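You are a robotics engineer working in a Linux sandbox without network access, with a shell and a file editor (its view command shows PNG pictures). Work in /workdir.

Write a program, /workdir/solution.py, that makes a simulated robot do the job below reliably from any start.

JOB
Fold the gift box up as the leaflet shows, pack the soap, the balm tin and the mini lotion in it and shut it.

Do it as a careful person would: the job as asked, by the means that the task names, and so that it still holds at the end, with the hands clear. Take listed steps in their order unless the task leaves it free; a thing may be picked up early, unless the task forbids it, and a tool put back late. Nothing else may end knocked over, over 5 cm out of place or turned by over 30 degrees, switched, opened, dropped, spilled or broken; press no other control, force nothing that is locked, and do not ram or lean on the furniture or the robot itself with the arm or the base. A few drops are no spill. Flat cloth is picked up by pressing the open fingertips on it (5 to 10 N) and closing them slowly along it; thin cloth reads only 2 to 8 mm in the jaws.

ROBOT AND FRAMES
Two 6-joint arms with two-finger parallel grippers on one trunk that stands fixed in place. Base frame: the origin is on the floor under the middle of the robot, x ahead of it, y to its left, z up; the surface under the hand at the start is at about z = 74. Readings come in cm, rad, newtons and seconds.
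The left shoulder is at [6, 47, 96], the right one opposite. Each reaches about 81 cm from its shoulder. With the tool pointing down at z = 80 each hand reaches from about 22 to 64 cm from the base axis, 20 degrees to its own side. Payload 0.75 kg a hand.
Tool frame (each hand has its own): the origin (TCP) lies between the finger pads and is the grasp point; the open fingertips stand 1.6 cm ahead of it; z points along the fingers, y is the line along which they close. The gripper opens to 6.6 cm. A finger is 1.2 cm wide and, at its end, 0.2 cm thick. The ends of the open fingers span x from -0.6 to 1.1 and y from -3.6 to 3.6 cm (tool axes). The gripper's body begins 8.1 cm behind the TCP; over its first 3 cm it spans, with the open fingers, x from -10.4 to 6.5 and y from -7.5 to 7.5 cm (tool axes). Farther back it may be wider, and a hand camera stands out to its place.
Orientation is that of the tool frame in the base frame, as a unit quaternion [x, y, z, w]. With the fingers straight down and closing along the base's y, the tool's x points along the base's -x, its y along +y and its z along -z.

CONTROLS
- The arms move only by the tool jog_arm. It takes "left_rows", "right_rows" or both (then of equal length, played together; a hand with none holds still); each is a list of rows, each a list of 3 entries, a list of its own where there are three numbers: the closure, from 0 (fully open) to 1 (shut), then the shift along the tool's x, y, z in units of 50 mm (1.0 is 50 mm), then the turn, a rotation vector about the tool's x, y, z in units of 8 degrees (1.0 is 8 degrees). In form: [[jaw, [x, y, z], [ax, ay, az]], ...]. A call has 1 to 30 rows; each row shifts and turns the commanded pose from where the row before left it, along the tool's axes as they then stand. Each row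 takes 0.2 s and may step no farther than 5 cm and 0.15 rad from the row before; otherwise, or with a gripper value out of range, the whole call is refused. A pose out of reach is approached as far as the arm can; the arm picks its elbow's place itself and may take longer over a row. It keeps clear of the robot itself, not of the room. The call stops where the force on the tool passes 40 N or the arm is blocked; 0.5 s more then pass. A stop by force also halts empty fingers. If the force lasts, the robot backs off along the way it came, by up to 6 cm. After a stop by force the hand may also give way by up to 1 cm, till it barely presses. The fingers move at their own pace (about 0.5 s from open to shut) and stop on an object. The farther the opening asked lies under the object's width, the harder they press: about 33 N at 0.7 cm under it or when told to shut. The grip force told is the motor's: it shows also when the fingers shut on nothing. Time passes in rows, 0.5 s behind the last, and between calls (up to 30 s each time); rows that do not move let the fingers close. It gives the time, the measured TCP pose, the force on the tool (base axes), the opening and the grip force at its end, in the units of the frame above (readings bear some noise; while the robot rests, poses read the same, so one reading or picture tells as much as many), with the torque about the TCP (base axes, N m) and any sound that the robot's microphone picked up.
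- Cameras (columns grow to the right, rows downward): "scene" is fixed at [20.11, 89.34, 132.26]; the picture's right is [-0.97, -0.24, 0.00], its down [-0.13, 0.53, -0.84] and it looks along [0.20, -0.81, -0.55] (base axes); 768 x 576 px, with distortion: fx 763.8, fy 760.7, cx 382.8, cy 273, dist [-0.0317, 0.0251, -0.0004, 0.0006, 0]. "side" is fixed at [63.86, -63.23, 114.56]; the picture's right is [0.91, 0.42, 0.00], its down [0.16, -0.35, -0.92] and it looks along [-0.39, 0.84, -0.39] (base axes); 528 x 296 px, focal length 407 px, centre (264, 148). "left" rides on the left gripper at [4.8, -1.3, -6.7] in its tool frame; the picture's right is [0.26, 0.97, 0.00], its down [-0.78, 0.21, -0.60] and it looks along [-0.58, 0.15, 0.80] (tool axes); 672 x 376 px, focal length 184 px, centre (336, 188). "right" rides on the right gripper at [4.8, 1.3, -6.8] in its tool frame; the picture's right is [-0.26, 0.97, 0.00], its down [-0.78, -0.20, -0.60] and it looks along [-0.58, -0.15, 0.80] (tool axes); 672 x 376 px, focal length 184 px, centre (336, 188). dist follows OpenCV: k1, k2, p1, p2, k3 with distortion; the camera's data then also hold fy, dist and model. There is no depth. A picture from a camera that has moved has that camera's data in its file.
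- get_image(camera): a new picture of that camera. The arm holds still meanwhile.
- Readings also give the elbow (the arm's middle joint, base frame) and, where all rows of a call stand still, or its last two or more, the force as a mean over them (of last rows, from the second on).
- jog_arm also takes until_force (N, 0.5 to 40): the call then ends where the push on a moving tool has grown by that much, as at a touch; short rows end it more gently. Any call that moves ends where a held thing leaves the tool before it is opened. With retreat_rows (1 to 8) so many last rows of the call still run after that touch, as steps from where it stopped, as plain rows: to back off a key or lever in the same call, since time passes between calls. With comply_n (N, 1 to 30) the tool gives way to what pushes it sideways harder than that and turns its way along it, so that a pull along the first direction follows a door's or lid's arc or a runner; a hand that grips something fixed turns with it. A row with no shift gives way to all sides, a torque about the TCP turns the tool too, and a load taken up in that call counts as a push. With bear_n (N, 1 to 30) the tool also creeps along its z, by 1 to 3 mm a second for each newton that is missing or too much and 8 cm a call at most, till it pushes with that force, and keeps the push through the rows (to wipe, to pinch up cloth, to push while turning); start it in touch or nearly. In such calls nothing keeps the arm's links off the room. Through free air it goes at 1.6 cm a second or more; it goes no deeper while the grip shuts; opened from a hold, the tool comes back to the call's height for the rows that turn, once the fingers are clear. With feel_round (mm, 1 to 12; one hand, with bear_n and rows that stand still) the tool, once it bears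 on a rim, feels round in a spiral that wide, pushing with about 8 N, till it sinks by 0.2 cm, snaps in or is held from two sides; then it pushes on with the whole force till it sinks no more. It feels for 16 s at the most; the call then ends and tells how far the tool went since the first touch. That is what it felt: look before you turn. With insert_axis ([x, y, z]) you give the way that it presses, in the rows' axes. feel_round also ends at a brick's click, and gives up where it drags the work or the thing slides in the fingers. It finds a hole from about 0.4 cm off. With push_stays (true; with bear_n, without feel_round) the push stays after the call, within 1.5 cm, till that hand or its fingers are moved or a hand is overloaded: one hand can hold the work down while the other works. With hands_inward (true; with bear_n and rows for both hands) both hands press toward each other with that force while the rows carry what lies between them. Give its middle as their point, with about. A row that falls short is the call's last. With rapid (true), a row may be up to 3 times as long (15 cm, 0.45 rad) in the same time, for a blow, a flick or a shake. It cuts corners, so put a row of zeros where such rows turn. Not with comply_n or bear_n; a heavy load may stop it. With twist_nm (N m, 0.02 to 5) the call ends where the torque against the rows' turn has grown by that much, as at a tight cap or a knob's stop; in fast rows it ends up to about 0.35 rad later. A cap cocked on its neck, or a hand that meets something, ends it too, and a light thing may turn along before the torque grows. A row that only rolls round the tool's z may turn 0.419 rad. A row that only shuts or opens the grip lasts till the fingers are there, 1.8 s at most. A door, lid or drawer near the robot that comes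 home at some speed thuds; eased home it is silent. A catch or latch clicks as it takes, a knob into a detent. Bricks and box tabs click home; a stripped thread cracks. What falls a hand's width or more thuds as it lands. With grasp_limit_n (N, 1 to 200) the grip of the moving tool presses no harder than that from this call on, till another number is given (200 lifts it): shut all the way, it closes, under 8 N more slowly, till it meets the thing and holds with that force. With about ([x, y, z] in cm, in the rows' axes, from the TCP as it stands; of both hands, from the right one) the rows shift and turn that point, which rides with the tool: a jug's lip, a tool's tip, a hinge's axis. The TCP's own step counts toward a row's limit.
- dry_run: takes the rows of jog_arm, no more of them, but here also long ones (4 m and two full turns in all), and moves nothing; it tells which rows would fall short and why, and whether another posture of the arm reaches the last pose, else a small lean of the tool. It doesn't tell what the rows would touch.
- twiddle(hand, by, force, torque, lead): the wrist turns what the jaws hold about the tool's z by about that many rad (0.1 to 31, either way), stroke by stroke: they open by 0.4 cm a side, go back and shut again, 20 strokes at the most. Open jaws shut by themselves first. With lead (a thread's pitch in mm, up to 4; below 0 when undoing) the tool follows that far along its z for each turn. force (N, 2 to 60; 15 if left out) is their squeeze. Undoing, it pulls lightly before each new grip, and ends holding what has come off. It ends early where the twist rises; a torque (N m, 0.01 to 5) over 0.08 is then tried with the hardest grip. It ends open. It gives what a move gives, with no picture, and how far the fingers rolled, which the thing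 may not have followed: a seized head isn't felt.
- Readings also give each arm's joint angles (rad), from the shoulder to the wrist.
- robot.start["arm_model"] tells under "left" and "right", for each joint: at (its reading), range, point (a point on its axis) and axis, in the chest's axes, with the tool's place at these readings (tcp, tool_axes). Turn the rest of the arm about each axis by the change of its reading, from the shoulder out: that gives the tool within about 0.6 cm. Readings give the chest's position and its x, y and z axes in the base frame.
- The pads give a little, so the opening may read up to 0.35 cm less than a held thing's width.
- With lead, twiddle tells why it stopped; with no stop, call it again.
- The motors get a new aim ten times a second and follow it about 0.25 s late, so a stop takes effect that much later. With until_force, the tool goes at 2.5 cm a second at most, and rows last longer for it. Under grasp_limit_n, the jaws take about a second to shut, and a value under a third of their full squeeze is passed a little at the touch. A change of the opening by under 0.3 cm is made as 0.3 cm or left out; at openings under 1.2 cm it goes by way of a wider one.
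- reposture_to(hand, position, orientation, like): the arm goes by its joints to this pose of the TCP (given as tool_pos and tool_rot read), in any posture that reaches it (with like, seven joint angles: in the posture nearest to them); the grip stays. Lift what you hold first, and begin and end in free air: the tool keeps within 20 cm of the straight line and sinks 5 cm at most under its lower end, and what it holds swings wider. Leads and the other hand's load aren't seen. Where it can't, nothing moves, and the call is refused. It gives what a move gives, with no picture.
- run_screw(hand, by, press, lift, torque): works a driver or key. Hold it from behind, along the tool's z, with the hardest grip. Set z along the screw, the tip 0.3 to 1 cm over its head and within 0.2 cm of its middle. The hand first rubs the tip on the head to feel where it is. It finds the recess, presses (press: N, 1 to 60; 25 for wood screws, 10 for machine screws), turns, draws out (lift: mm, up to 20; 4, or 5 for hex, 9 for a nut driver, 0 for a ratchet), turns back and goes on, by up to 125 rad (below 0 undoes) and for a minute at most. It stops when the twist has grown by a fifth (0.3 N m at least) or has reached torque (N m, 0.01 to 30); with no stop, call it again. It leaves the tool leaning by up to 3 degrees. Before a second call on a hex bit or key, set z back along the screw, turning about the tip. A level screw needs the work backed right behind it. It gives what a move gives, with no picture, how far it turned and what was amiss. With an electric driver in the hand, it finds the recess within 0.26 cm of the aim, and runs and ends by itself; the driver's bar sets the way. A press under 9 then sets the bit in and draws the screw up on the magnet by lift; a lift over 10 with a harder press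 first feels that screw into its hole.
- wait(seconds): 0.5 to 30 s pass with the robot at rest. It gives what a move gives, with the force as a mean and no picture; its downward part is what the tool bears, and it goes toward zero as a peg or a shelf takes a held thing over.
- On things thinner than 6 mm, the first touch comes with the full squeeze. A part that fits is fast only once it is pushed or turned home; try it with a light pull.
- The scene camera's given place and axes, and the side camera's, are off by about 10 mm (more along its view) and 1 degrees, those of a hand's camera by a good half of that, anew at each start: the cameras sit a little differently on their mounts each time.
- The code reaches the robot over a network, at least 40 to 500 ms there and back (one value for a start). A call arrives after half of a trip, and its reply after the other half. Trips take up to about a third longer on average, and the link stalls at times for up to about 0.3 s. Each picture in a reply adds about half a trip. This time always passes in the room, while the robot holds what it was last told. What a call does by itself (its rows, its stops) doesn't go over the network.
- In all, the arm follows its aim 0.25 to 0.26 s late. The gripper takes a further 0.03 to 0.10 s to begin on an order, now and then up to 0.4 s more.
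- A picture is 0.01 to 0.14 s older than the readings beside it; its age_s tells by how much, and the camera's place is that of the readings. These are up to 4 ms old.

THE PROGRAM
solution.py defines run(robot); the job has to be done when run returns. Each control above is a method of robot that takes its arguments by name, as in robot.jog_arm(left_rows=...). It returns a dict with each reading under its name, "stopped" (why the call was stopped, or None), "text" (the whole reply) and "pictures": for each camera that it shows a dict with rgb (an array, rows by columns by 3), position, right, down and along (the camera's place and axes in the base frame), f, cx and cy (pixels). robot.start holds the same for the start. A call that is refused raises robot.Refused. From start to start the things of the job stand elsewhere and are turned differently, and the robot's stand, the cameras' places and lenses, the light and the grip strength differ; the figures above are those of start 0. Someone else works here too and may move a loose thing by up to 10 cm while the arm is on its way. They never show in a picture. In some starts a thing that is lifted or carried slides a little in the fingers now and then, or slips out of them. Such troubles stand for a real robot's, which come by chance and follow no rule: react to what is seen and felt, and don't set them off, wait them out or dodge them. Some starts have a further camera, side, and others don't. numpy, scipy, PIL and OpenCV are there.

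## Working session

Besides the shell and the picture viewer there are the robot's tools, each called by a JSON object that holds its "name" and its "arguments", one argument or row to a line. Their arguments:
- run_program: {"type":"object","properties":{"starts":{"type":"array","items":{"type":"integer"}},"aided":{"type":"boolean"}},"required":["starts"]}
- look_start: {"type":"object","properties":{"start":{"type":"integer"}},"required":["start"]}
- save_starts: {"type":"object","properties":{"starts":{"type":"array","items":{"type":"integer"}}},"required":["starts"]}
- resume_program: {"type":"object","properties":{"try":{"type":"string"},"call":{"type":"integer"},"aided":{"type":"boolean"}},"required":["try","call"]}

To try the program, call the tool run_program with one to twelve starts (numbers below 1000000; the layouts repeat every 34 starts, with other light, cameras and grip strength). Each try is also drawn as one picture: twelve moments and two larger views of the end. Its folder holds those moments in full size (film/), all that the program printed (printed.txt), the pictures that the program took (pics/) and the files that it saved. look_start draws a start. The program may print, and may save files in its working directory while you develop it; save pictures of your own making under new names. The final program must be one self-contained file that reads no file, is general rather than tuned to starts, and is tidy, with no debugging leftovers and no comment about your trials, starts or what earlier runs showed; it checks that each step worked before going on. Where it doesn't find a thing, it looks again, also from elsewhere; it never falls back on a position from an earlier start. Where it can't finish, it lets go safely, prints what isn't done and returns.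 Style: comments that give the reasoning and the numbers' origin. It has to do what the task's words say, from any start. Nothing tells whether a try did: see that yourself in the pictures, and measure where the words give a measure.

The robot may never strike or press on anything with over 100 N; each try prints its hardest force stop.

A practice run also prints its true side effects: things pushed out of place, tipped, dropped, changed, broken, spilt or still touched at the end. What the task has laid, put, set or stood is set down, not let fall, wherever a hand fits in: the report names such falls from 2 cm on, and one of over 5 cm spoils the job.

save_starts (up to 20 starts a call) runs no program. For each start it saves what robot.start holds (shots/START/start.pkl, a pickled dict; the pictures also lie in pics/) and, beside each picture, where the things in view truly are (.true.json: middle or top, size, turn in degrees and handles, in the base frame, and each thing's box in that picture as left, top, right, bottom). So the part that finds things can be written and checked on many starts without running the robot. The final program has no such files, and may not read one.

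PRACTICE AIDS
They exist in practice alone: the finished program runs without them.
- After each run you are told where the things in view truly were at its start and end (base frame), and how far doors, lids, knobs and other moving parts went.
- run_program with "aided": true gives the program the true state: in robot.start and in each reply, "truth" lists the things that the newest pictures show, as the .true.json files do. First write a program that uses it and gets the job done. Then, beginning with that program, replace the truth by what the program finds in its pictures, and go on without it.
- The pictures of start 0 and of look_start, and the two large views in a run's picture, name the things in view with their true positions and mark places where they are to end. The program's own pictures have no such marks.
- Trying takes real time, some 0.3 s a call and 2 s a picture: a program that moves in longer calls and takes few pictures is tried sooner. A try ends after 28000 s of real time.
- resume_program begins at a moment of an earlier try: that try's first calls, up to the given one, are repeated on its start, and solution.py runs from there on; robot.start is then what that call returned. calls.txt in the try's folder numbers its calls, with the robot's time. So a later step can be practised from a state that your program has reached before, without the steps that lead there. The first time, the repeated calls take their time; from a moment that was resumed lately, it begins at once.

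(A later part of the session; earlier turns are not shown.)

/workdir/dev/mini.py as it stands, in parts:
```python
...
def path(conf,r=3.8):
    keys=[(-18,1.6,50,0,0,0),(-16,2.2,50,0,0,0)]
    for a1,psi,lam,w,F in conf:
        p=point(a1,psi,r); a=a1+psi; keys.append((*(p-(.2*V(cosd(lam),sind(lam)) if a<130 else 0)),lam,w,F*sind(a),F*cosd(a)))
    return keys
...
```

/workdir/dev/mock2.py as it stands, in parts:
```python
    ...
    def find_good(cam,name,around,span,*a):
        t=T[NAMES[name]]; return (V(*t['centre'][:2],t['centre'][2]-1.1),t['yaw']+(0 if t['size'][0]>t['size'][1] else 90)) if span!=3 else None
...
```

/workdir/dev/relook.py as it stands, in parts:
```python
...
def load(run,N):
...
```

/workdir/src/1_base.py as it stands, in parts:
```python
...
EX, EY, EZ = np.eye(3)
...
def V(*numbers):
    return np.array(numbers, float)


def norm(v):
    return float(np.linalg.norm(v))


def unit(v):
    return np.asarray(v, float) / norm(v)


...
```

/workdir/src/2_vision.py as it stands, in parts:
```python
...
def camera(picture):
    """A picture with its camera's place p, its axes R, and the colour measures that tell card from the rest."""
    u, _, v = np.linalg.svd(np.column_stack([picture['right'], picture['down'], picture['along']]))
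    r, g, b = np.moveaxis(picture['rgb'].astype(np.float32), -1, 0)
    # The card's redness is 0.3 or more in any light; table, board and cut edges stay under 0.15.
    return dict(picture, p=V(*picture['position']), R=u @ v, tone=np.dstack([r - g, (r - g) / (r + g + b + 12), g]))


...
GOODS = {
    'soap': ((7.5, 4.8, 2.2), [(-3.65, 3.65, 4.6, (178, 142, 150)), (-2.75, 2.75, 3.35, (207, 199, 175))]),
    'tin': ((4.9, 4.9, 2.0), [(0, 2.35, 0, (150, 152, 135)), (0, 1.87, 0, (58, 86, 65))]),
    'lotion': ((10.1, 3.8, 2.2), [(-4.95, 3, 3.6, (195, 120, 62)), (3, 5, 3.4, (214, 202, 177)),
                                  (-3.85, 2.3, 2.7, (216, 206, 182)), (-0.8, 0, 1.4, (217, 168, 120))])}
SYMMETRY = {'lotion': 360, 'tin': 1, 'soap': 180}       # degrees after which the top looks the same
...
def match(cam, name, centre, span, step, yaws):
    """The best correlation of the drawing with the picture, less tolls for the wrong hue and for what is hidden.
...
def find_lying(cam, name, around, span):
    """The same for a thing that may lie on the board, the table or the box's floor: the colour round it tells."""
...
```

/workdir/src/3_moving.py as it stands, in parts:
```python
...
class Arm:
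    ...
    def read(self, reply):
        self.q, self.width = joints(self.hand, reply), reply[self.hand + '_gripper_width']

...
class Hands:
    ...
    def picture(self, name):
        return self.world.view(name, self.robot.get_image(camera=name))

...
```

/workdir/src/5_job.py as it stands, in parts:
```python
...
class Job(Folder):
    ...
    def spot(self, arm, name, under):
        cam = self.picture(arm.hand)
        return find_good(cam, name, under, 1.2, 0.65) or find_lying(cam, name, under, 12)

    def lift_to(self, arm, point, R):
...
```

View /workdir/pics/t.png

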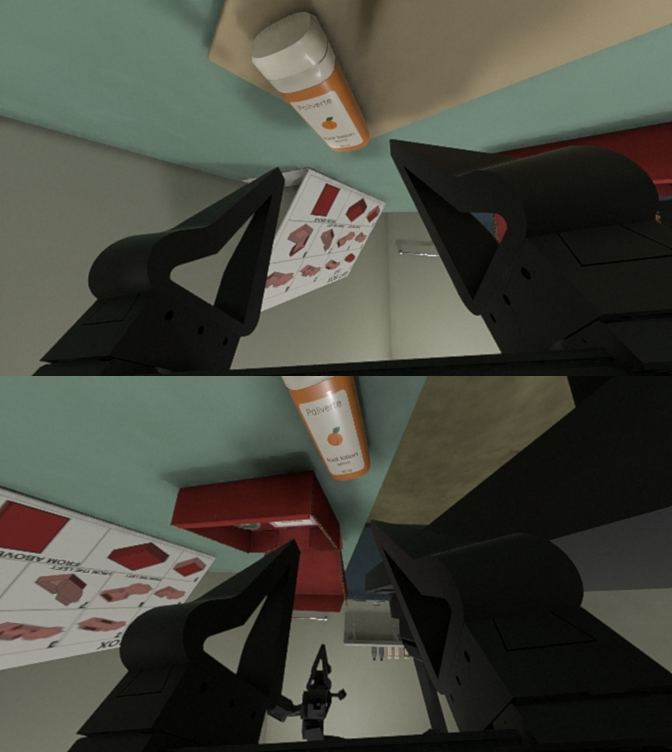

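```bash
cd /workdir; cat dev/relook.py | head -30; cat > dev/q/gs.py <<'E'
import sys,pickle,glob; sys.path.insert(0,'/workdir/dev')
from relook import *
for f in sorted(sum((glob.glob(f'/workdir/runs/{r}*/g*.pkl') for r in sys.argv[1:]),[])):
    G=pickle.load(open(f,'rb')); c=G['cam']; cam=dict(c,tone=camera(c)['tone']); out=''
    for n,t in G['T'].items():
        if not t or t.get('old'): continue
        p=V(*t['centre'])-V(*G['t0'][:2],0)+EZ*GOODS[n][0][2]/2
        if norm(p-cam['p'])>17: continue
        _,top,yaw=match(cam,n,p,1.2,.3,range(0,SYMMETRY[n],10)); sc,top,yaw=match(cam,n,top,.6,.1,yaw+np.arange(-7.5,8,1.5))
        out+=f' {n} {sc:.2f} e{norm((top-p)[:2]):.1f} inc {math.degrees(math.acos(unit(cam["p"]-p)[2])):.0f}'
    if out: print(f[14:],cam['name'],out)
E
python3 dev/q/gs.py 061 063 058
```

```text
"""relook.py runs/X N [-i]: redo the look saved as lookN.pkl with the present src; -i draws /tmp/o.png"""
import sys,glob,pickle,json,os,numpy as np,cv2
from PIL import Image
os.chdir('/workdir')
M={}; exec(compile(''.join(open(f).read() for f in sorted(glob.glob('src/*.py'))),'src','exec'),M); globals().update({k:v for k,v in M.items() if k[0]!='_'})
def load(run,N):
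    S=pickle.load(open(f'{run}/look{N}.pkl','rb'))
    job=Job.__new__(Job); W=job.world=World.__new__(World); W.x,W.P,W.mount,W.calibrating=S['x'].copy(),S['P'].copy(),S['mount'],S['cal']
    job.origin,job.B=S['origin'],S['B']; job.left,job.right=job.arms=[Arm.__new__(Arm),Arm.__new__(Arm)]
    for a,d in zip(job.arms,S['arms']): a.__dict__.update(d,world=W)
    job.__dict__.update(S['attrs']); job.pinching=S['pinch'] and getattr(job,S['pinch'])
    looks=sorted(int(f.split('look')[-1][:-4]) for f in glob.glob(f'{run}/look*.pkl'))
    pics=sorted(glob.glob(f'{run}/pics/*_scene.png')); pairs=[]
    for p in pics:
        k=int(os.path.basename(p)[:3]); l=f'{run}/pics/{k+1:03d}_left.png'
        if os.path.exists(l): pairs.append((p,l))
    return job,S,pairs,looks
def pic(p):
    d=json.load(open(p[:-3]+'json')); d['rgb']=np.array(Image.open(p).convert('RGB')); return d
def overlay(W,cam,scale=2,pad=40):
    cam=W.corrected(cam,W.x)[0]; poses=W.poses(W.x); im=cv2.resize(cam['rgb'],None,fx=scale,fy=scale,interpolation=cv2.INTER_CUBIC)
    i,pts,uv,n,line=expected_edges(cam,poses,3)
    for (u,v),l in zip(uv,line): cv2.circle(im,(int(u*scale+scale/2),int(v*scale+scale/2)),1,(0,255,255) if l else (255,255,0),-1)
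    lo=np.maximum(uv.min(0)*scale-pad,0).astype(int); hi=(uv.max(0)*scale+pad).astype(int)
    return im[lo[1]:hi[1],lo[0]:hi[0]]
def side_by_side(ims,path='/tmp/o.png'):
    h=max(i.shape[0] for i in ims); Image.fromarray(np.hstack([np.pad(i,((0,h-i.shape[0]),(0,4),(0,0))) for i in ims])).save(path)
058_start29/g336.pkl left  soap 0.69 e0.1 inc 19
058_start29/g342.pkl left  soap 0.52 e0.1 inc 33
058_start29/g347.pkl left  soap 0.85 e0.0 inc 15
058_start29/g354.pkl left  soap -9.00 e0.0 inc 20 tin 0.81 e0.1 inc 19
058_start29/g360.pkl left  soap -9.00 e0.0 inc 16 tin -9.00 e0.0 inc 34
058_start29/g365.pkl left  soap -9.00 e0.0 inc 14 tin 0.82 e0.1 inc 17
058_start29/g374.pkl right  lotion 0.79 e0.5 inc 6
058_start29/g390.pkl right  lotion 0.79 e0.5 inc 6
058_start29/g406.pkl right  lotion 0.79 e0.5 inc 6
058_start29/g422.pkl right  lotion 0.79 e0.5 inc 6
058_start29/g438.pkl right  lotion 0.79 e0.5 inc 7
058_start29/g454.pkl right  lotion 0.79 e0.5 inc 6
058_start29/g470.pkl right  lotion 0.78 e0.5 inc 6
058_start29/g486.pkl right  lotion 0.79 e0.5 inc 7
058_start29/g502.pkl right  lotion 0.79 e0.5 inc 7
058_start29/g518.pkl right  lotion 0.79 e0.5 inc 6
061_start29/g339.pkl right  lotion 0.60 e0.5 inc 54
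061_start29/g348.pkl right  lotion 0.63 e0.1 inc 44
061_start29/g352.pkl left  lotion 0.76 e0.1 inc 19
061_start29/g358.pkl left  soap 0.72 e0.1 inc 14 tin -9.00 e0.0 inc 34 lotion 0.61 e0.2 inc 35
061_start29/g363.pkl left  soap 0.73 e0.1 inc 14 lotion 0.77 e0.1 inc 17
063_start29/g340.pkl right  lotion 0.65 e0.4 inc 49
063_start29/g349.pkl right  lotion 0.57 e0.6 inc 56
063_start29/g361.pkl right  lotion 0.56 e0.5 inc 57
063_start29/g373.pkl right  lotion 0.55 e0.6 inc 58
063_start29/g382.pkl right  lotion 0.59 e0.1 inc 43
063_start29/g386.pkl left  lotion 0.74 e0.1 inc 27
063_start29/g389.pkl left  lotion 0.76 e0.1 inc 21
063_start29/g395.pkl left  soap 0.71 e0.1 inc 15 tin -9.00 e0.0 inc 34 lotion 0.61 e0.1 inc 34
063_start29/g400.pkl left  soap 0.73 e0.2 inc 14 lotion 0.76 e0.1 inc 16
```

```bash
cd /workdir; python3 - <<'E'
p='src/5_job.py'; s=open(p).read()
s=s.replace('''        cam = self.picture(arm.hand)
        return find_good(cam, name, under, 1.2, 0.65) or find_lying(cam, name, under, 12)
''','''        """Find a thing where it is expected, or near by. Seen aslant, a poor likeness right there has to do."""
        cam = self.picture(arm.hand)
        return (find_good(cam, name, under, 1.2, 0.65) or find_lying(cam, name, under, 12)
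                or find_good(cam, name, under, 1.2, 0.48))
''')
open(p,'w').write(s)
E
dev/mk
```

```text
(no output)
```

{"name": "run_program", "arguments": {
  "starts": [102,106,108,119,121,127],
  "aided": true
}}

```text
start 102: the program ran to its end; ended at 143 s after 96 calls; force stops 0; side effects: none; picture: runs/064_start102/film.png
truly, at the start (base frame, cm): gift box middle [37.6, 21.3, 74.1], turned 46.0 degrees; soap middle [49.8, -13.6, 75.9], turned -100.0 degrees; gift box inside top [37.5, 21.4, 74.3], turned 46.0 degrees; balm tin middle [41.1, -12.2, 75.8], turned -116.0 degrees; mini lotion middle [32.9, -8.8, 75.9], turned -21.0 degrees; parts board middle [41.4, -11.2, 74.4], turned -106.0 degrees; gift box right side middle [45.2, 29.3, 74.1], turned to 0.0 degrees (shut 90.0, open 0.0); gift box right front ear middle [52.1, 22.7, 74.1], turned to -0.0 degrees (shut 90.0, open 0.0); gift box right back ear middle [38.5, 35.7, 74.1], turned to 0.0 degrees (shut 90.0, open 0.0); leaflet middle [69.1, 27.2, 87.3], turned -87.0 degrees; gift box front wall middle [44.4, 14.8, 74.1], turned to -0.0 degrees (shut 90.0, open 0.0); gift box back wall middle [30.9, 27.7, 74.1], turned to -0.0 degrees (shut 90.0, open 0.0); gift box wall top middle [46.3, 12.9, 74.1], turned to -0.0 degrees (shut 90.0, open 0.0); gift box left front ear middle [36.9, 6.7, 74.1], turned to -0.0 degrees (shut 90.0, open 0.0); gift box inner wall middle [48.3, 11.1, 74.1], turned to 0.0 degrees (shut 90.0, open 0.0); gift box right lid wing middle [31.2, 41.2, 74.1], turned to 0.0 degrees (shut 90.0, open 0.0)
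truly, at the end (base frame, cm): gift box middle [42.3, 21.5, 74.2], turned 5.0 degrees; soap middle [49.8, -13.6, 75.9], turned -100.0 degrees; gift box inside top [42.3, 21.6, 74.3], turned 5.0 degrees; balm tin middle [41.1, -12.2, 75.8], turned -116.0 degrees; mini lotion middle [32.9, -8.8, 75.9], turned -21.0 degrees; gift box left front ear middle [32.2, 11.0, 74.2], turned to 0.2 degrees (shut 90.0, open 0.0); gift box inner wall middle [43.7, 6.8, 74.1], turned to 0.0 degrees (shut 90.0, open 0.0); gift box wall top middle [43.5, 9.5, 74.2], turned to -0.0 degrees (shut 90.0, open 0.0); gift box front wall middle [43.2, 12.2, 74.2], turned to 0.0 degrees (shut 90.0, open 0.0); gift box back wall middle [41.4, 30.8, 74.1], turned to -0.0 degrees (shut 90.0, open 0.0); gift box left side middle [31.3, 20.4, 74.2], turned to 0.0 degrees (shut 90.0, open 0.0); gift box lid middle [40.6, 39.5, 74.1], turned to 0.0 degrees (shut 90.0, open 0.0); gift box left back ear middle [30.4, 29.7, 74.2], turned to 0.2 degrees (shut 90.0, open 0.0); parts board middle [41.4, -11.2, 74.4], turned -106.0 degrees; gift box right back ear middle [52.4, 31.8, 74.2], turned to 0.1 degrees (shut 90.0, open 0.0); gift box left lid wing middle [30.6, 38.9, 74.2], turned to 0.6 degrees (shut 90.0, open 0.0)
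truly, parts that move: gift box right side turns from 90 (shut) to 0 (open) degrees: 0 at the start, 0 to 0.1 on the way, 0.1 at the end; gift box right front ear turns from 90 (shut) to 0 (open) degrees: -0 at the start, -0 to 0.5 on the way, 0.5 at the end; gift box right back ear turns from 90 (shut) to 0 (open) degrees: 0 at the start, 0 to 0.1 on the way, 0.1 at the end; gift box front wall turns from 90 (shut) to 0 (open) degrees: -0 at the start, -0.3 to -0 on the way, 0 at the end; gift box back wall turns from 90 (shut) to 0 (open) degrees: -0 at the start, -0.1 to -0 on the way, -0 at the end; gift box wall top turns from 90 (shut) to 0 (open) degrees: -0 at the start, -0.2 to -0 on the way, -0 at the end; gift box left front ear turns from 90 (shut) to 0 (open) degrees: -0 at the start, -0.1 to 0.2 on the way, 0.2 at the end; gift box inner wall turns from 90 (shut) to 0 (open) degrees: 0 at the start, 0 to 0.2 on the way, 0 at the end
stopped at place_blank the blank does not slide into reach

start 106: the program ran to its end; ended at 1058 s after 416 calls; force stops 0; side effects: none; picture: runs/064_start106/film.png
truly, at the start (base frame, cm): gift box middle [37.9, 12.8, 74.1], turned 10.0 degrees; soap middle [30.2, -21.0, 75.9], turned 123.0 degrees; gift box inside top [37.8, 12.9, 74.3], turned 10.0 degrees; balm tin middle [37.6, -16.1, 75.8], turned 107.0 degrees; mini lotion middle [45.9, -13.0, 75.9], turned -158.0 degrees; parts board middle [38.0, -17.0, 74.4], turned 117.0 degrees; gift box left side middle [27.0, 10.9, 74.1], turned to 0.0 degrees (shut 90.0, open 0.0); gift box back wall middle [36.3, 22.0, 74.1], turned to -0.0 degrees (shut 90.0, open 0.0); gift box front wall middle [39.4, 3.6, 74.1], turned to -0.0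 degrees (shut 90.0, open 0.0); gift box left back ear middle [25.4, 20.1, 74.1], turned to 0.0 degrees (shut 90.0, open 0.0); gift box inner wall middle [40.3, -1.8, 74.1], turned to 0.0 degrees (shut 90.0, open 0.0); gift box left front ear middle [28.5, 1.6, 74.1], turned to -0.0 degrees (shut 90.0, open 0.0); gift box wall top middle [39.9, 0.9, 74.1], turned to -0.0 degrees (shut 90.0, open 0.0); gift box right side middle [48.8, 14.6, 74.1], turned to 0.0 degrees (shut 90.0, open 0.0); gift box right back ear middle [47.2, 23.8, 74.1], turned to 0.0 degrees (shut 90.0, open 0.0); gift box lid middle [34.8, 30.6, 74.1], turned to 0.0 degrees (shut 90.0, open 0.0)
truly, at the end (base frame, cm): gift box middle [39.3, 17.0, 74.1], turned 14.0 degrees; soap middle [36.7, 14.5, 75.4], turned -168.0 degrees; gift box inside top [39.3, 17.2, 74.3], turned 14.0 degrees; balm tin middle [43.8, 16.7, 75.3], turned -165.0 degrees; mini lotion middle [39.1, 20.9, 75.4], turned -76.0 degrees; parts board middle [38.0, -17.0, 74.4], turned 117.0 degrees; gift box back wall middle [37.6, 23.8, 76.6], turned to 88.5 degrees (shut 90.0, open 0.0); gift box left back ear middle [31.9, 22.0, 76.6], turned to 89.5 degrees (shut 90.0, open 0.0); gift box right back ear middle [43.5, 24.9, 76.6], turned to 89.5 degrees (shut 90.0, open 0.0); gift box lid middle [39.1, 17.6, 78.9], turned to 91.6 degrees (shut 90.0, open 0.0); gift box left lid wing middle [31.2, 15.3, 77.1], turned to 87.7 degrees (shut 90.0, open 0.0); gift box right lid wing middle [47.2, 19.4, 77.1], turned to 87.7 degrees (shut 90.0, open 0.0); gift box left side middle [30.9, 14.9, 76.6], turned to 89.1 degrees (shut 90.0, open 0.0); gift box right side middle [47.7, 19.2, 76.6], turned to 89.1 degrees (shut 90.0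, open 0.0); gift box wall top middle [40.9, 10.6, 79.0], turned to 80.7 degrees (shut 90.0, open 0.0); gift box lid flap middle [40.7, 11.4, 77.0], turned to 88.2 degrees (shut 90.0, open 0.0)
truly, parts that move: gift box left side turns from 90 (shut) to 0 (open) degrees: 0 at the start, 0 to 142.6 on the way, 89.1 at the end; gift box back wall turns from 90 (shut) to 0 (open) degrees: -0 at the start, -1.2 to 90.5 on the way, 88.5 at the end; gift box front wall turns from 90 (shut) to 0 (open) degrees: -0 at the start, -1.2 to 90.6 on the way, 89.5 at the end; gift box left back ear turns from 90 (shut) to 0 (open) degrees: 0 at the start, -18.2 to 149.4 on the way, 89.5 at the end; gift box inner wall turns from 90 (shut) to 0 (open) degrees: 0 at the start, 0 to 111.2 on the way, 98.4 at the end; gift box left front ear turns from 90 (shut) to 0 (open) degrees: -0 at the start, -18.3 to 150.4 on the way, 89.6 at the end; gift box wall top turns from 90 (shut) to 0 (open) degrees: -0 at the start, -0.3 to 97 on the way, 80.7 at the end; gift box right side turns from 90 (shut) to 0 (open) degrees: 0 at the start, 0 to 143.1 on the way, 89.1 at the end
finished

start 108: the program ran to its end; ended at 1051 s after 439 calls; force stops 0; side effects: none; picture: runs/064_start108/film.png
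truly, at the start (base frame, cm): gift box middle [43.8, 16.8, 74.1], turned -14.0 degrees; soap middle [40.5, -23.5, 75.9], turned 122.0 degrees; gift box inside top [43.9, 17.0, 74.3], turned -14.0 degrees; balm tin middle [48.0, -18.8, 75.8], turned 106.0 degrees; mini lotion middle [56.4, -16.0, 75.9], turned -159.0 degrees; gift box inner wall middle [40.1, 2.5, 74.1], turned to 0.0 degrees (shut 90.0, open 0.0); parts board middle [48.4, -19.7, 74.4], turned 116.0 degrees; gift box left front ear middle [30.8, 10.4, 74.1], turned to -0.0 degrees (shut 90.0, open 0.0); gift box wall top middle [40.8, 5.1, 74.1], turned to -0.0 degrees (shut 90.0, open 0.0); gift box left side middle [33.1, 19.6, 74.1], turned to -0.0 degrees (shut 90.0, open 0.0); gift box front wall middle [41.5, 7.8, 74.1], turned to -0.0 degrees (shut 90.0, open 0.0); gift box right front ear middle [52.2, 4.9, 74.1], turned to -0.0 degrees (shut 90.0, open 0.0); gift box left back ear middle [35.4, 28.5, 74.1], turned to 0.0 degrees (shut 90.0, open 0.0); gift box back wall middle [46.1, 25.8, 74.1], turned to -0.0 degrees (shut 90.0, open 0.0); gift box right side middle [54.5, 14.0, 74.1], turned to 0.0 degrees (shut 90.0, open 0.0); gift box left lid wing middle [38.7, 37.1, 74.1], turned to 0.0 degrees (shut 90.0, open 0.0)
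truly, at the end (base frame, cm): gift box middle [39.3, 16.8, 74.1], turned 14.0 degrees; soap middle [36.8, 14.3, 75.4], turned -170.0 degrees; gift box inside top [39.3, 17.0, 74.3], turned 14.0 degrees; balm tin middle [44.2, 16.8, 75.3], turned -155.0 degrees; mini lotion middle [39.1, 20.6, 75.4], turned -76.0 degrees; gift box back wall middle [37.6, 23.6, 76.6], turned to 87.5 degrees (shut 90.0, open 0.0); gift box left back ear middle [31.9, 21.8, 76.6], turned to 89.6 degrees (shut 90.0, open 0.0); gift box right back ear middle [43.5, 24.7, 76.6], turned to 89.6 degrees (shut 90.0, open 0.0); parts board middle [48.4, -19.7, 74.4], turned 116.0 degrees; gift box lid middle [39.1, 17.5, 78.9], turned to 93.0 degrees (shut 90.0, open 0.0); gift box left lid wing middle [31.2, 15.2, 77.1], turned to 87.7 degrees (shut 90.0, open 0.0); gift box right lid wing middle [47.2, 19.3, 77.1], turned to 87.7 degrees (shut 90.0, open 0.0); gift box left side middle [30.9, 14.7, 76.6], turned to 89.3 degrees (shut 90.0, open 0.0); gift box right side middle [47.7, 19.0, 76.6], turned to 89.3 degrees (shut 90.0, open 0.0); gift box wall top middle [40.9, 10.4, 79.0], turned to 83.7 degrees (shut 90.0, open 0.0); gift box lid flap middle [40.7, 11.2, 76.9], turned to 86.7 degrees (shut 90.0, open 0.0)
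truly, parts that move: gift box inner wall turns from 90 (shut) to 0 (open) degrees: 0 at the start, 0 to 110.6 on the way, 95.4 at the end; gift box left front ear turns from 90 (shut) to 0 (open) degrees: -0 at the start, -20.9 to 150.3 on the way, 89.6 at the end; gift box wall top turns from 90 (shut) to 0 (open) degrees: -0 at the start, -0.2 to 97.5 on the way, 83.7 at the end; gift box left side turns from 90 (shut) to 0 (open) degrees: -0 at the start, -0 to 143.5 on the way, 89.3 at the end; gift box front wall turns from 90 (shut) to 0 (open) degrees: -0 at the start, -0.9 to 90.5 on the way, 89.4 at the end; gift box right front ear turns from 90 (shut) to 0 (open) degrees: -0 at the start, -20 to 148.9 on the way, 89.6 at the end; gift box left back ear turns from 90 (shut) to 0 (open) degrees: 0 at the start, -20.9 to 149.6 on the way, 89.6 at the end; gift box back wall turns from 90 (shut) to 0 (open) degrees: -0 at the start, -1.4 to 90.5 on the way, 87.5 at the end
finished

start 119: the program ran to its end; ended at 801 s after 380 calls; force stops 0; side effects: none; picture: runs/064_start119/film.png
truly, at the start (base frame, cm): gift box middle [50.4, 20.1, 74.1], turned -1.0 degrees; soap middle [41.8, -24.6, 75.9], turned 165.0 degrees; gift box inside top [50.4, 20.3, 74.3], turned -1.0 degrees; balm tin middle [44.1, -16.0, 75.8], turned 149.0 degrees; mini lotion middle [48.2, -8.2, 75.9], turned -116.0 degrees; gift box left side middle [39.3, 20.4, 74.1], turned to 0.0 degrees (shut 90.0, open 0.0); gift box left back ear middle [39.6, 29.6, 74.1], turned to 0.0 degrees (shut 90.0, open 0.0); gift box back wall middle [50.6, 29.4, 74.1], turned to -0.0 degrees (shut 90.0, open 0.0); gift box left front ear middle [39.1, 10.9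, 74.1], turned to -0.0 degrees (shut 90.0, open 0.0); gift box left lid wing middle [40.8, 38.7, 74.1], turned to 0.0 degrees (shut 90.0, open 0.0); gift box front wall middle [50.1, 10.8, 74.1], turned to -0.0 degrees (shut 90.0, open 0.0); gift box lid middle [50.8, 38.2, 74.1], turned to -0.0 degrees (shut 90.0, open 0.0); gift box wall top middle [50.1, 8.0, 74.1], turned to -0.0 degrees (shut 90.0, open 0.0); gift box right side middle [61.4, 19.8, 74.1], turned to 0.0 degrees (shut 90.0, open 0.0); gift box right back ear middle [61.7, 29.1, 74.1], turned to 0.0 degrees (shut 90.0, open 0.0); gift box inner wall middle [50.0, 5.3, 74.1], turned to 0.0 degrees (shut 90.0, open 0.0)
truly, at the end (base frame, cm): gift box middle [40.1, 16.3, 74.1], turned 14.0 degrees; soap middle [37.2, 14.0, 75.4], turned -168.0 degrees; gift box inside top [40.0, 16.4, 74.3], turned 14.0 degrees; balm tin middle [44.7, 16.3, 75.3], turned -117.0 degrees; mini lotion middle [39.8, 20.4, 75.4], turned -75.0 degrees; parts board middle [45.0, -16.4, 74.4], turned 159.0 degrees; gift box back wall middle [38.4, 23.1, 76.6], turned to 87.3 degrees (shut 90.0, open 0.0); gift box left back ear middle [32.7, 21.3, 76.6], turned to 89.4 degrees (shut 90.0, open 0.0); gift box right back ear middle [44.3, 24.1, 76.6], turned to 89.4 degrees (shut 90.0, open 0.0); gift box lid middle [39.9, 17.0, 79.0], turned to 91.9 degrees (shut 90.0, open 0.0); gift box left lid wing middle [32.0, 14.7, 77.2], turned to 87.7 degrees (shut 90.0, open 0.0); gift box right lid wing middle [48.0, 18.6, 77.2], turned to 88.5 degrees (shut 90.0, open 0.0); gift box left side middle [31.7, 14.2, 76.6], turned to 89.5 degrees (shut 90.0, open 0.0); gift box right side middle [48.5, 18.3, 76.6], turned to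 89.5 degrees (shut 90.0, open 0.0); gift box wall top middle [41.7, 9.9, 78.9], turned to 91.7 degrees (shut 90.0, open 0.0); gift box lid flap middle [41.5, 10.7, 77.2], turned to 87.5 degrees (shut 90.0, open 0.0)
truly, parts that move: gift box left side turns from 90 (shut) to 0 (open) degrees: 0 at the start, 0 to 145.1 on the way, 89.5 at the end; gift box left back ear turns from 90 (shut) to 0 (open) degrees: 0 at the start, -25 to 149.7 on the way, 89.4 at the end; gift box back wall turns from 90 (shut) to 0 (open) degrees: -0 at the start, -1.4 to 90.5 on the way, 87.3 at the end; gift box left front ear turns from 90 (shut) to 0 (open) degrees: -0 at the start, -25 to 150.1 on the way, 89.6 at the end; gift box left lid wing turns from 90 (shut) to 0 (open) degrees: 0 at the start, -0.2 to 144.8 on the way, 87.7 at the end; gift box front wall turns from 90 (shut) to 0 (open) degrees: -0 at the start, -1.1 to 90.6 on the way, 89.4 at the end; gift box lid turns from 90 (shut) to 0 (open) degrees: -0 at the start, -6.6 to 91.9 on the way, 91.9 at the end; gift box wall top turns from 90 (shut) to 0 (open) degrees: -0 at the start, -0.3 to 97.1 on the way, 91.7 at the end
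finished

start 121: the program ran to its end; ended at 954 s after 414 calls; force stops 0; side effects: none; picture: runs/064_start121/film.png
truly, at the start (base frame, cm): gift box middle [42.4, 11.0, 74.1], turned 23.0 degrees; soap middle [63.6, -17.8, 75.9], turned -59.0 degrees; gift box inside top [42.3, 11.2, 74.3], turned 23.0 degrees; balm tin middle [56.1, -22.4, 75.8], turned -75.0 degrees; mini lotion middle [47.7, -25.2, 75.9], turned 20.0 degrees; gift box left side middle [32.2, 6.8, 74.1], turned to 0.0 degrees (shut 90.0, open 0.0); gift box left back ear middle [28.6, 15.4, 74.1], turned to 0.0 degrees (shut 90.0, open 0.0); gift box back wall middle [38.8, 19.7, 74.1], turned to -0.0 degrees (shut 90.0, open 0.0); gift box left front ear middle [35.9, -2.0, 74.1], turned to -0.0 degrees (shut 90.0, open 0.0); gift box left lid wing middle [26.1, 24.2, 74.1], turned to 0.0 degrees (shut 90.0, open 0.0); gift box front wall middle [46.0, 2.4, 74.1], turned to -0.0 degrees (shut 90.0, open 0.0); gift box lid middle [35.4, 27.8, 74.1], turned to -0.0 degrees (shut 90.0, open 0.0); parts board middle [55.7, -21.5, 74.4], turned -65.0 degrees; gift box wall top middle [47.1, -0.1, 74.1], turned to -0.0 degrees (shut 90.0, open 0.0); gift box right side middle [52.6, 15.3, 74.1], turned to -0.0 degrees (shut 90.0, open 0.0); gift box right back ear middle [49.0, 23.9, 74.1], turned to 0.0 degrees (shut 90.0, open 0.0)
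truly, at the end (base frame, cm): gift box middle [38.5, 17.3, 74.1], turned 15.0 degrees; soap middle [36.2, 15.2, 75.4], turned 14.0 degrees; gift box inside top [38.5, 17.5, 74.3], turned 15.0 degrees; balm tin middle [43.2, 17.7, 75.3], turned 33.0 degrees; mini lotion middle [38.2, 21.5, 75.4], turned 105.0 degrees; gift box back wall middle [36.7, 24.1, 76.6], turned to 88.2 degrees (shut 90.0, open 0.0); gift box left back ear middle [31.1, 22.1, 76.6], turned to 90.5 degrees (shut 90.0, open 0.0); gift box right back ear middle [42.6, 25.2, 76.6], turned to 90.5 degrees (shut 90.0, open 0.0); gift box lid middle [38.4, 17.9, 78.8], turned to 93.3 degrees (shut 90.0, open 0.0); gift box left lid wing middle [30.5, 15.6, 77.0], turned to 87.8 degrees (shut 90.0, open 0.0); gift box right lid wing middle [46.4, 19.9, 77.0], turned to 87.8 degrees (shut 90.0, open 0.0); gift box left side middle [30.2, 15.1, 76.6], turned to 89.4 degrees (shut 90.0, open 0.0); parts board middle [55.7, -21.5, 74.4], turned -65.0 degrees; gift box right side middle [46.9, 19.6, 76.6], turned to 89.4 degrees (shut 90.0, open 0.0); gift box wall top middle [40.3, 10.9, 79.0], turned to 83.4 degrees (shut 90.0, open 0.0); gift box lid flap middle [40.1, 11.7, 76.6], turned to 86.5 degrees (shut 90.0, open 0.0)
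truly, parts that move: gift box left side turns from 90 (shut) to 0 (open) degrees: 0 at the start, 0 to 142.3 on the way, 89.4 at the end; gift box left back ear turns from 90 (shut) to 0 (open) degrees: 0 at the start, -17.5 to 149.6 on the way, 90.5 at the end; gift box back wall turns from 90 (shut) to 0 (open) degrees: -0 at the start, -1.3 to 90.5 on the way, 88.2 at the end; gift box left front ear turns from 90 (shut) to 0 (open) degrees: -0 at the start, -17.6 to 150.3 on the way, 89.6 at the end; gift box left lid wing turns from 90 (shut) to 0 (open) degrees: 0 at the start, -0.4 to 146.3 on the way, 87.8 at the end; gift box front wall turns from 90 (shut) to 0 (open) degrees: -0 at the start, -2.1 to 90.6 on the way, 89.4 at the end; gift box lid turns from 90 (shut) to 0 (open) degrees: -0 at the start, -0.3 to 93.3 on the way, 93.3 at the end; gift box wall top turns from 90 (shut) to 0 (open) degrees: -0 at the start, -0.2 to 97.1 on the way, 83.4 at the end
finished

start 127: the program ran to its end; ended at 440 s after 205 calls; force stops 0; side effects: none; picture: runs/064_start127/film.png
truly, at the start (base frame, cm): gift box middle [48.7, 18.5, 74.1], turned -21.0 degrees; soap middle [63.5, -19.7, 75.9], turned -121.0 degrees; gift box inside top [48.7, 18.7, 74.3], turned -21.0 degrees; balm tin middle [55.8, -15.2, 75.8], turned -137.0 degrees; mini lotion middle [49.4, -9.1, 75.9], turned -42.0 degrees; parts board middle [56.4, -14.4, 74.4], turned -127.0 degrees; gift box left front ear middle [34.9, 13.7, 74.1], turned to -0.0 degrees (shut 90.0, open 0.0); gift box left side middle [38.3, 22.5, 74.1], turned to 0.0 degrees (shut 90.0, open 0.0); gift box inner wall middle [43.3, 4.8, 74.1], turned to 0.0 degrees (shut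 90.0, open 0.0); gift box front wall middle [45.3, 9.8, 74.1], turned to -0.0 degrees (shut 90.0, open 0.0); gift box left back ear middle [41.7, 31.2, 74.1], turned to 0.0 degrees (shut 90.0, open 0.0); gift box wall top middle [44.3, 7.3, 74.1], turned to -0.0 degrees (shut 90.0, open 0.0); gift box back wall middle [52.0, 27.2, 74.1], turned to -0.0 degrees (shut 90.0, open 0.0); gift box right front ear middle [55.5, 5.7, 74.1], turned to -0.0 degrees (shut 90.0, open 0.0); gift box left lid wing middle [46.0, 39.3, 74.1], turned to 0.0 degrees (shut 90.0, open 0.0); gift box right side middle [59.0, 14.5, 74.1], turned to 0.0 degrees (shut 90.0, open 0.0)
truly, at the end (base frame, cm): gift box middle [42.1, 13.4, 74.2], turned -1.0 degrees; soap middle [63.5, -20.7, 75.9], turned -118.0 degrees; gift box inside top [42.1, 13.6, 74.3], turned -1.0 degrees; balm tin middle [55.6, -16.7, 75.8], turned -134.0 degrees; mini lotion middle [49.0, -11.0, 75.9], turned -39.0 degrees; gift box inner wall middle [41.9, -1.3, 75.2], turned to 1.0 degrees (shut 90.0, open 0.0); gift box wall top middle [41.9, 1.4, 74.8], turned to 0.9 degrees (shut 90.0, open 0.0); gift box right front ear middle [48.0, 6.5, 76.8], turned to 85.6 degrees (shut 90.0, open 0.0); gift box front wall middle [42.0, 4.1, 74.4], turned to 6.8 degrees (shut 90.0, open 0.0); parts board middle [56.1, -15.9, 74.4], turned -123.0 degrees; gift box left front ear middle [33.1, 6.8, 77.9], turned to 86.0 degrees (shut 90.0, open 0.0); gift box right back ear middle [48.4, 20.0, 76.8], turned to 86.4 degrees (shut 90.0, open 0.0); gift box right side middle [51.0, 13.3, 76.6], turned to 85.0 degrees (shut 90.0, open 0.0); gift box left back ear middle [33.2, 20.3, 77.8], turned to 86.0 degrees (shut 90.0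, open 0.0); gift box back wall middle [42.3, 22.7, 74.2], turned to -0.2 degrees (shut 90.0, open 0.0); gift box lid middle [42.4, 31.5, 74.2], turned to 0.1 degrees (shut 90.0, open 0.0)
truly, parts that move: gift box left front ear turns from 90 (shut) to 0 (open) degrees: -0 at the start, -15 to 150.2 on the way, 86 at the end; gift box left side turns from 90 (shut) to 0 (open) degrees: 0 at the start, 0 to 141.7 on the way, 35.9 at the end; gift box inner wall turns from 90 (shut) to 0 (open) degrees: 0 at the start, -0.8 to 6.3 on the way, 1 at the end; gift box front wall turns from 90 (shut) to 0 (open) degrees: -0 at the start, -1.3 to 41.3 on the way, 6.8 at the end; gift box left back ear turns from 90 (shut) to 0 (open) degrees: 0 at the start, -15 to 149.6 on the way, 86 at the end; gift box wall top turns from 90 (shut) to 0 (open) degrees: -0 at the start, -1.4 to 4.2 on the way, 0.9 at the end; gift box back wall turns from 90 (shut) to 0 (open) degrees: -0 at the start, -1.2 to 0.2 on the way, -0.2 at the end; gift box right front ear turns from 90 (shut) to 0 (open) degrees: -0 at the start, -19.2 to 149.5 on the way, 85.6 at the end
stopped at crease_front the front wall does not stay folded
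```

```bash
cd /workdir; dev/ls runs/064_start102 | cut -c1-220 | head -60
```

```text
== #0 t=0 survey
cal SLLLLLLLLRRRRRRRRS [ 0.   0.  -0.3  0.6  1.  -2.1] [ 0.3  0.1  0.7 -1.3 -1.2 -0.9] [-0.08  0.12  0.  ] 37.7,21.2,46.6
== #38 t=62 place_blank
-- #38 t=62 try: the blank does not slide into reach
#43 drag<act2 l -0.1,12.4,0.3 e -0.1,0.4,0.0 F -0,2,22 w0.00 r -6.1,-14.7,0.3 e -0.1,-0.2,-0.0 F -4,-0,12 w0.00 | 0.0,0.0,-0.6   
#44 drag<act2 l -0.5,11.7,0.3 e -0.5,-0.3,-0.0 F -12,1,23 w0.00 r -4.0,-16.3,0.0 e 2.0,-1.8,-0.2 F 7,-3,5 w0.00 | 5.3,1.0,28.0   
#45 drag<act2 l -0.1,12.3,9.9 e -0.1,0.3,-0.1 F 0,0,-2 w0.00 r -6.1,-13.9,9.6 e -0.4,0.1,-0.4 F 1,-0,-2 w0.00 | 5.5,1.1,28.0   
#47 LOOK SLSLSL at 46.7,22.7,29.8   | 0.1,-0.2,0.2 
-- #47 t=76 try: the blank does not slide into reach
#52 drag<act2 l -0.3,12.3,0.2 e -0.3,0.3,-0.1 F -4,7,20 w0.00 r -6.0,-14.6,0.2 e -0.0,-0.1,-0.0 F -10,-4,16 w0.00 | 0.1,-0.1,0.2   
#53 drag<act2 l -0.1,11.7,0.3 e -0.1,-0.3,-0.0 F -7,3,16 w0.00 r -3.9,-15.7,0.1 e 2.1,-1.2,-0.2 F 9,1,7 w0.00 | 4.4,0.4,20.0   
#54 drag<act2 l 0.2,11.5,10.1 e 0.2,-0.5,0.1 F -0,1,-2 w0.00 r -5.9,-13.8,9.4 e -0.2,0.2,-0.6 F 0,-0,-1 w0.00 | 4.8,0.3,20.0   
#56 LOOK SLSLSL at 46.0,21.9,22.2   | 0.1,-0.1,-0.2 
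-- #56 t=89 try: the blank does not slide into reach
#61 drag<act2 l -0.3,12.1,0.2 e -0.3,0.1,-0.0 F -1,2,19 w0.00 r -6.1,-14.6,0.1 e -0.1,-0.1,-0.1 F -7,-3,12 w0.00 | 0.1,-0.1,-0.2   
#62 drag<act2 l 0.0,11.6,0.3 e 0.0,-0.4,0.1 F 6,-3,5 w0.00 r -4.2,-16.3,0.0 e 1.8,-1.8,-0.3 F 8,4,3 w0.00 | 3.7,-0.0,16.0   
#63 drag<act2 l -0.1,11.9,10.0 e -0.1,-0.1,-0.0 F 1,1,-2 w0.00 r -5.6,-14.0,9.6 e 0.1,-0.0,-0.4 F 0,1,-2 w0.00 | 3.6,0.1,16.0   
#65 LOOK SLSLSL at 44.8,21.7,17.9   | 0.1,-0.1,0.1 
-- #65 t=101 try: the blank does not slide into reach
#70 drag<act2 l -0.4,12.2,0.2 e -0.4,0.2,-0.0 F -1,1,19 w0.00 r -6.2,-14.9,0.1 e -0.2,-0.4,-0.1 F -8,-6,17 w0.00 | 0.1,-0.0,0.1   
#71 drag<act2 l -0.4,12.1,0.3 e -0.4,0.1,0.0 F 3,-2,4 w0.00 r -4.7,-15.8,0.0 e 1.3,-1.3,-0.2 F 8,5,6 w0.00 | 2.2,0.1,9.0   
#72 drag<act2 l -0.3,12.3,10.1 e -0.3,0.3,0.1 F -1,-0,-2 w0.00 r -6.1,-14.3,9.2 e -0.4,-0.2,-0.8 F 0,0,-2 w0.00 | 2.3,0.1,9.0   
#74 LOOK SLSLSL at 43.5,21.7,11.4   | 0.1,-0.1,-0.4 
-- #74 t=112 try: the blank does not slide into reach
#79 drag<act2 l -0.2,12.3,0.3 e -0.2,0.3,-0.0 F -1,3,17 w0.00 r -6.2,-14.5,0.3 e -0.2,-0.0,-0.0 F -7,-6,14 w0.00 | 0.1,-0.0,-0.4   
#80 drag<act2 l 0.1,12.1,0.3 e 0.1,0.1,0.1 F 1,1,6 w0.00 r -5.0,-15.2,0.3 e 1.0,-0.7,0.0 F 5,2,6 w0.00 | 1.6,-0.1,6.0   
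#81 drag<act2 l 0.1,12.0,10.0 e 0.1,-0.0,0.0 F 0,-0,-2 w0.00 r -5.6,-13.8,9.9 e 0.1,0.2,-0.1 F -0,-0,-2 w0.00 | 1.6,-0.1,5.0   
#83 LOOK SLSLSL at 42.8,21.5,7.8   | 0.0,-0.1,-0.8 
-- #83 t=124 try: the blank does not slide into reach
#88 drag<act2 l -0.4,12.1,0.2 e -0.4,0.1,-0.0 F -3,3,21 w0.00 r -6.2,-14.6,0.2 e -0.2,-0.1,-0.1 F -5,-5,13 w0.00 | 0.0,-0.1,-0.8   
#89 drag<act2 l -0.2,12.0,0.3 e -0.2,-0.0,0.1 F 3,-1,6 w0.00 r -5.0,-15.2,0.3 e 1.0,-0.7,0.0 F 5,2,5 w0.00 | 1.2,-0.1,4.0   
#90 drag<act2 l -0.1,11.9,10.0 e -0.1,-0.1,-0.0 F -1,1,-2 w0.00 r -5.7,-13.6,10.2 e -0.0,0.4,0.2 F 0,1,-2 w0.00 | 1.1,-0.1,3.0   
#92 LOOK SLSLSL at 42.3,21.5,5.9   | 0.1,-0.1,-0.9 
STOPPED place_blank Stuck('the blank does not slide into reach') ['place_blank:1042', 'place:1035', '_repeat:1837', 'repeat:945']
#93 let_go<run l -0.3,11.9,10.0 e 0.0,-0.0,0.1 F 0,-1,0 w1.50 | 0.1,-0.1,-0.9   
#94 let_go<run l -0.4,11.9,19.9 e -0.0,-0.1,-0.1 F 1,-0,-2 w2.64 | 0.1,-0.1,-0.9   
#95 let_go<run r -7.6,-12.8,10.8 e 0.1,0.3,0.7 F -2,-4,-0 w1.50 | 0.1,-0.1,-0.9   
#96 let_go<run r -8.6,-14.2,14.9 e 0.1,0.4,0.1 F 5,5,-0 w2.61 | 0.1,-0.1,-0.9   
```

```bash
cd /workdir; grep -nE '^(==|--|STOP|FINI|cal)|BUMP|OFF' runs/064_start127/log.txt | cut -c1-220; awk '/== .*crease_front/{f=1} f' runs/064_start127/log.txt | cut -c1-260 | head -70
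```

```text
1:== #0 t=0 survey
2:cal LLLLLLLLLRRRRRRRRS [-0.  -0.1 -0.1  0.3  1.8  1.9] [ 0.6  0.4 -0.6 -1.1  0.9 -0.5] [ 0.53 -0.15  0.  ] 48.2,18.7,-21.0
3:== #40 t=67 place_blank
4:-- #40 t=67 try: the blank does not slide into reach
9:-- #49 t=82 try: the blank does not slide into reach
14:== #58 t=93 raise_sides
15:-- #58 t=93 try: the far side does not stay folded
24:-- #71 t=116 try: the far side does not stay folded
37:-- #91 t=168 try: the near side does not stay folded
51:== #112 t=226 fold_ears
52:-- #112 t=226 try: the far back ear does not stay folded
59:-- #126 t=269 try: the near back ear does not stay folded
65:-- #135 t=293 try: the near front ear does not stay folded
71:-- #144 t=316 try: the far front ear does not stay folded
77:== #153 t=341 crease_front
78:-- #153 t=341 try: the front wall does not stay folded
88:#171 LOOK SLSLSl! at 39.6,13.5,13.2 fw=16 OFF ns+17 | -0.2,0.0,-0.2 fbe=86 ffe=86 fs=85 fw=16 nbe=86 nfe=86 ns=68
89:-- #171 t=383 try: the front wall does not stay folded
96:#186 LOOK SLSLSL at 42.7,13.8,0.4 fw=8 OFF ns+49 | -0.1,-0.0,-0.4 fbe=86 ffe=86 fs=85 fw=7 nbe=86 nfe=86 ns=36
97:-- #186 t=407 try: the front wall does not stay folded
105:#201 LOOK SLSLSL at 41.7,13.6,-0.8 fw=8 OFF ns+49 | -0.2,-0.0,-0.2 fbe=86 ffe=86 fs=85 fw=7 nbe=86 nfe=86 ns=36
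106:STOPPED crease_front Stuck('the front wall does not stay folded') ['crease_front:1228', 'fold:949', '_repeat:1837', 'repeat:945']
== #153 t=341 crease_front
-- #153 t=341 try: the front wall does not stay folded
#158 hold<act2 r 5.3,-15.3,0.0 e -0.2,0.0,-0.2 F -5,-5,19 w0.00 | 0.0,0.2,-0.2 fbe=87 ffe=87 fs=86 nbe=87 nfe=87 ns=85  
#161 pinch<act2 l -8.6,-0.4,2.0 e 0.3,-0.4,0.1 F 3,-2,0 w0.18 | -0.1,0.2,-0.2 fbe=87 ffe=87 fs=86 nbe=87 nfe=87 ns=85  
#162 swing<act2 l -9.1,-6.1,7.3 e -0.2,0.6,0.0 F -1,8,3 w0.22 | -0.2,-1.7,0.8 T43 fbe=87 ffe=86 fs=86 fw=40 nbe=86 nfe=86 ns=86  
#164 swing<act2 l -9.4,-2.4,5.5 e -0.5,-0.0,-0.1 F 1,-3,-1 w0.18 | -0.4,0.1,0.8 T10 fbe=87 ffe=86 fs=86 fw=10 nbe=86 nfe=86 ns=83  
#165 act2<crease_front r 5.9,-18.3,10.8 e 0.4,-0.3,-0.2 F 5,3,-1 w0.00 | -0.3,-0.3,-1.2 T9 fbe=87 ffe=86 fs=86 fw=15 nbe=86 nfe=86 ns=83  
#166 swing<act2 l -8.6,-1.8,4.3 e 0.3,-1.8,2.4 F -9,8,36 w0.26 | -0.2,-0.8,-4.2 fbe=87 ffe=86 fs=86 fw=16 nbe=86 nfe=86 ns=91  
#167 act2<crease_front r -7.9,-27.4,14.0 e 0.4,-0.1,0.1 F 3,1,-1 w0.00 | -0.2,-0.8,-4.2 fbe=87 ffe=86 fs=86 fw=16 nbe=86 nfe=86 ns=91  
#168 slide<act2 l -7.3,-1.0,4.0 e 1.6,-1.0,2.1 F -0,10,23 w0.34 | 2.1,1.6,2.0 fbe=86 ffe=86 fs=86 fw=16 nbe=86 nfe=86 ns=71  
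#169 act2<crease_front l -9.3,0.0,8.9 e -0.4,0.0,-0.1 F 0,-0,-1 w3.36 | 1.0,1.1,0.0 fbe=86 ffe=86 fs=85 fw=16 nbe=86 nfe=86 ns=68  
#171 LOOK SLSLSl! at 39.6,13.5,13.2 fw=16 OFF ns+17 | -0.2,0.0,-0.2 fbe=86 ffe=86 fs=85 fw=16 nbe=86 nfe=86 ns=68
-- #171 t=383 try: the front wall does not stay folded
#176 hold<act2 r 6.0,-15.3,0.8 e 0.5,0.0,0.5 F -4,-4,21 w0.00 | -0.2,0.0,0.8 T8 fbe=86 ffe=86 fs=85 fw=8 iw=6 nbe=86 nfe=86 ns=68 wt=4  
#179 pinch<act2 l -7.9,0.3,1.5 e 1.0,0.3,-0.4 F -1,1,-0 w0.00 | 4.1,0.8,-11.2 fbe=86? ffe=86 fs=85 iw=6 nbe=86 nfe=86 ns=15 wt=4  
#180 let_go<crease_front l -6.8,0.6,1.6 e 1.1,0.3,0.1 F -2,2,1 w1.48 | 4.0,0.8,-11.2 fbe=86? ffe=86 fs=85 iw=6 nbe=86 nfe=86 ns=16 wt=4  
#181 let_go<crease_front l -7.3,3.6,19.9 e 0.9,0.4,-0.1 F 0,1,-3 w2.64 | 3.9,0.8,-11.2 fbe=86 ffe=86 fs=85 iw=6 nbe=86 nfe=86 ns=36 wt=4  
#182 let_go<crease_front r 7.2,-16.2,1.0 e 0.3,0.2,0.4 F -0,-1,3 w1.46 | 3.6,0.9,-11.2 fbe=86 ffe=86 fs=85 iw=4 nbe=86 nfe=86 ns=36 wt=3  
#183 let_go<crease_front r 5.4,-18.4,11.6 e -0.0,-0.0,-0.4 F 0,-0,-2 w2.60 | 3.0,0.2,-13.2 fbe=86 ffe=86 fs=85 fw=7 nbe=86 nfe=86 ns=36  
#186 LOOK SLSLSL at 42.7,13.8,0.4 fw=8 OFF ns+49 | -0.1,-0.0,-0.4 fbe=86 ffe=86 fs=85 fw=7 nbe=86 nfe=86 ns=36
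-- #186 t=407 try: the front wall does not stay folded
#189 over<hold r 6.0,-15.0,4.2 e 0.5,0.3,1.6 F -0,1,1 w0.00 | -0.1,-0.0,-0.4 fbe=86 ffe=86 fs=85 fw=7 nbe=86 nfe=86 ns=36  
#191 hold<act2 r 5.6,-15.1,0.8 e 0.1,0.2,0.5 F -5,-6,20 w0.00 | -0.1,0.1,-0.4 fbe=86 ffe=86 fs=85 iw=6 nbe=86 nfe=86 ns=36 wt=4  
#194 pinch<act2 l -8.8,0.1,1.8 e 0.1,0.1,-0.1 F -2,2,1 w0.00 | -0.2,0.2,0.6 fbe=86 ffe=86 fs=85 iw=6 nbe=86 nfe=86 ns=36 wt=4  
#195 let_go<crease_front l -8.8,0.1,1.9 e 0.0,-0.1,0.1 F 1,-1,-1 w1.52 | -0.2,0.2,0.6 fbe=86 ffe=86 fs=85 iw=6 nbe=86 nfe=86 ns=36 wt=4  
#196 let_go<crease_front l -9.3,3.2,19.3 e -0.2,0.1,-0.7 F -0,0,-3 w2.58 | -0.2,0.2,0.6 fbe=86 ffe=86 fs=85 iw=6 nbe=86 nfe=86 ns=36 wt=4  
#197 let_go<crease_front r 6.2,-15.0,1.0 e 0.5,0.0,0.3 F 1,-1,3 w1.52 | -0.5,0.3,0.6 fbe=86 ffe=86 fs=85 iw=4 nbe=86 nfe=86 ns=36 wt=3  
#198 let_go<crease_front r 4.2,-17.2,11.5 e -0.2,-0.2,-0.5 F 0,1,-1 w2.64 | -1.2,-0.2,-1.4 fbe=86 ffe=86 fs=85 fw=7 nbe=86 nfe=86 ns=36  
#201 LOOK SLSLSL at 41.7,13.6,-0.8 fw=8 OFF ns+49 | -0.2,-0.0,-0.2 fbe=86 ffe=86 fs=85 fw=7 nbe=86 nfe=86 ns=36
STOPPED crease_front Stuck('the front wall does not stay folded') ['crease_front:1228', 'fold:949', '_repeat:1837', 'repeat:945']
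#202 let_go<run l 0.9,12.2,25.7 e 0.0,0.0,0.1 F 0,-0,-0 | -0.2,-0.0,-0.2 fbe=86 ffe=86 fs=85 fw=7 nbe=86 nfe=86 ns=36  
#203 let_go<run l 0.9,12.2,25.7 e 0.0,-0.0,0.1 F 0,-1,-1 | -0.2,-0.0,-0.2 fbe=86 ffe=86 fs=85 fw=7 nbe=86 nfe=86 ns=36  
#204 let_go<run r 5.6,-16.8,11.9 e 0.1,-0.0,0.2 F 1,0,-1 w4.12 | -0.2,-0.0,-0.2 fbe=86 ffe=86 fs=85 fw=7 nbe=86 nfe=86 ns=36  
#205 let_go<run r 4.8,-19.5,16.8 e 0.4,-0.1,1.0 F 5,3,-1 w4.12 | -0.2,-0.0,-0.2 fbe=86 ffe=86 fs=85 fw=7 nbe=86 nfe=86 ns=36?  
```

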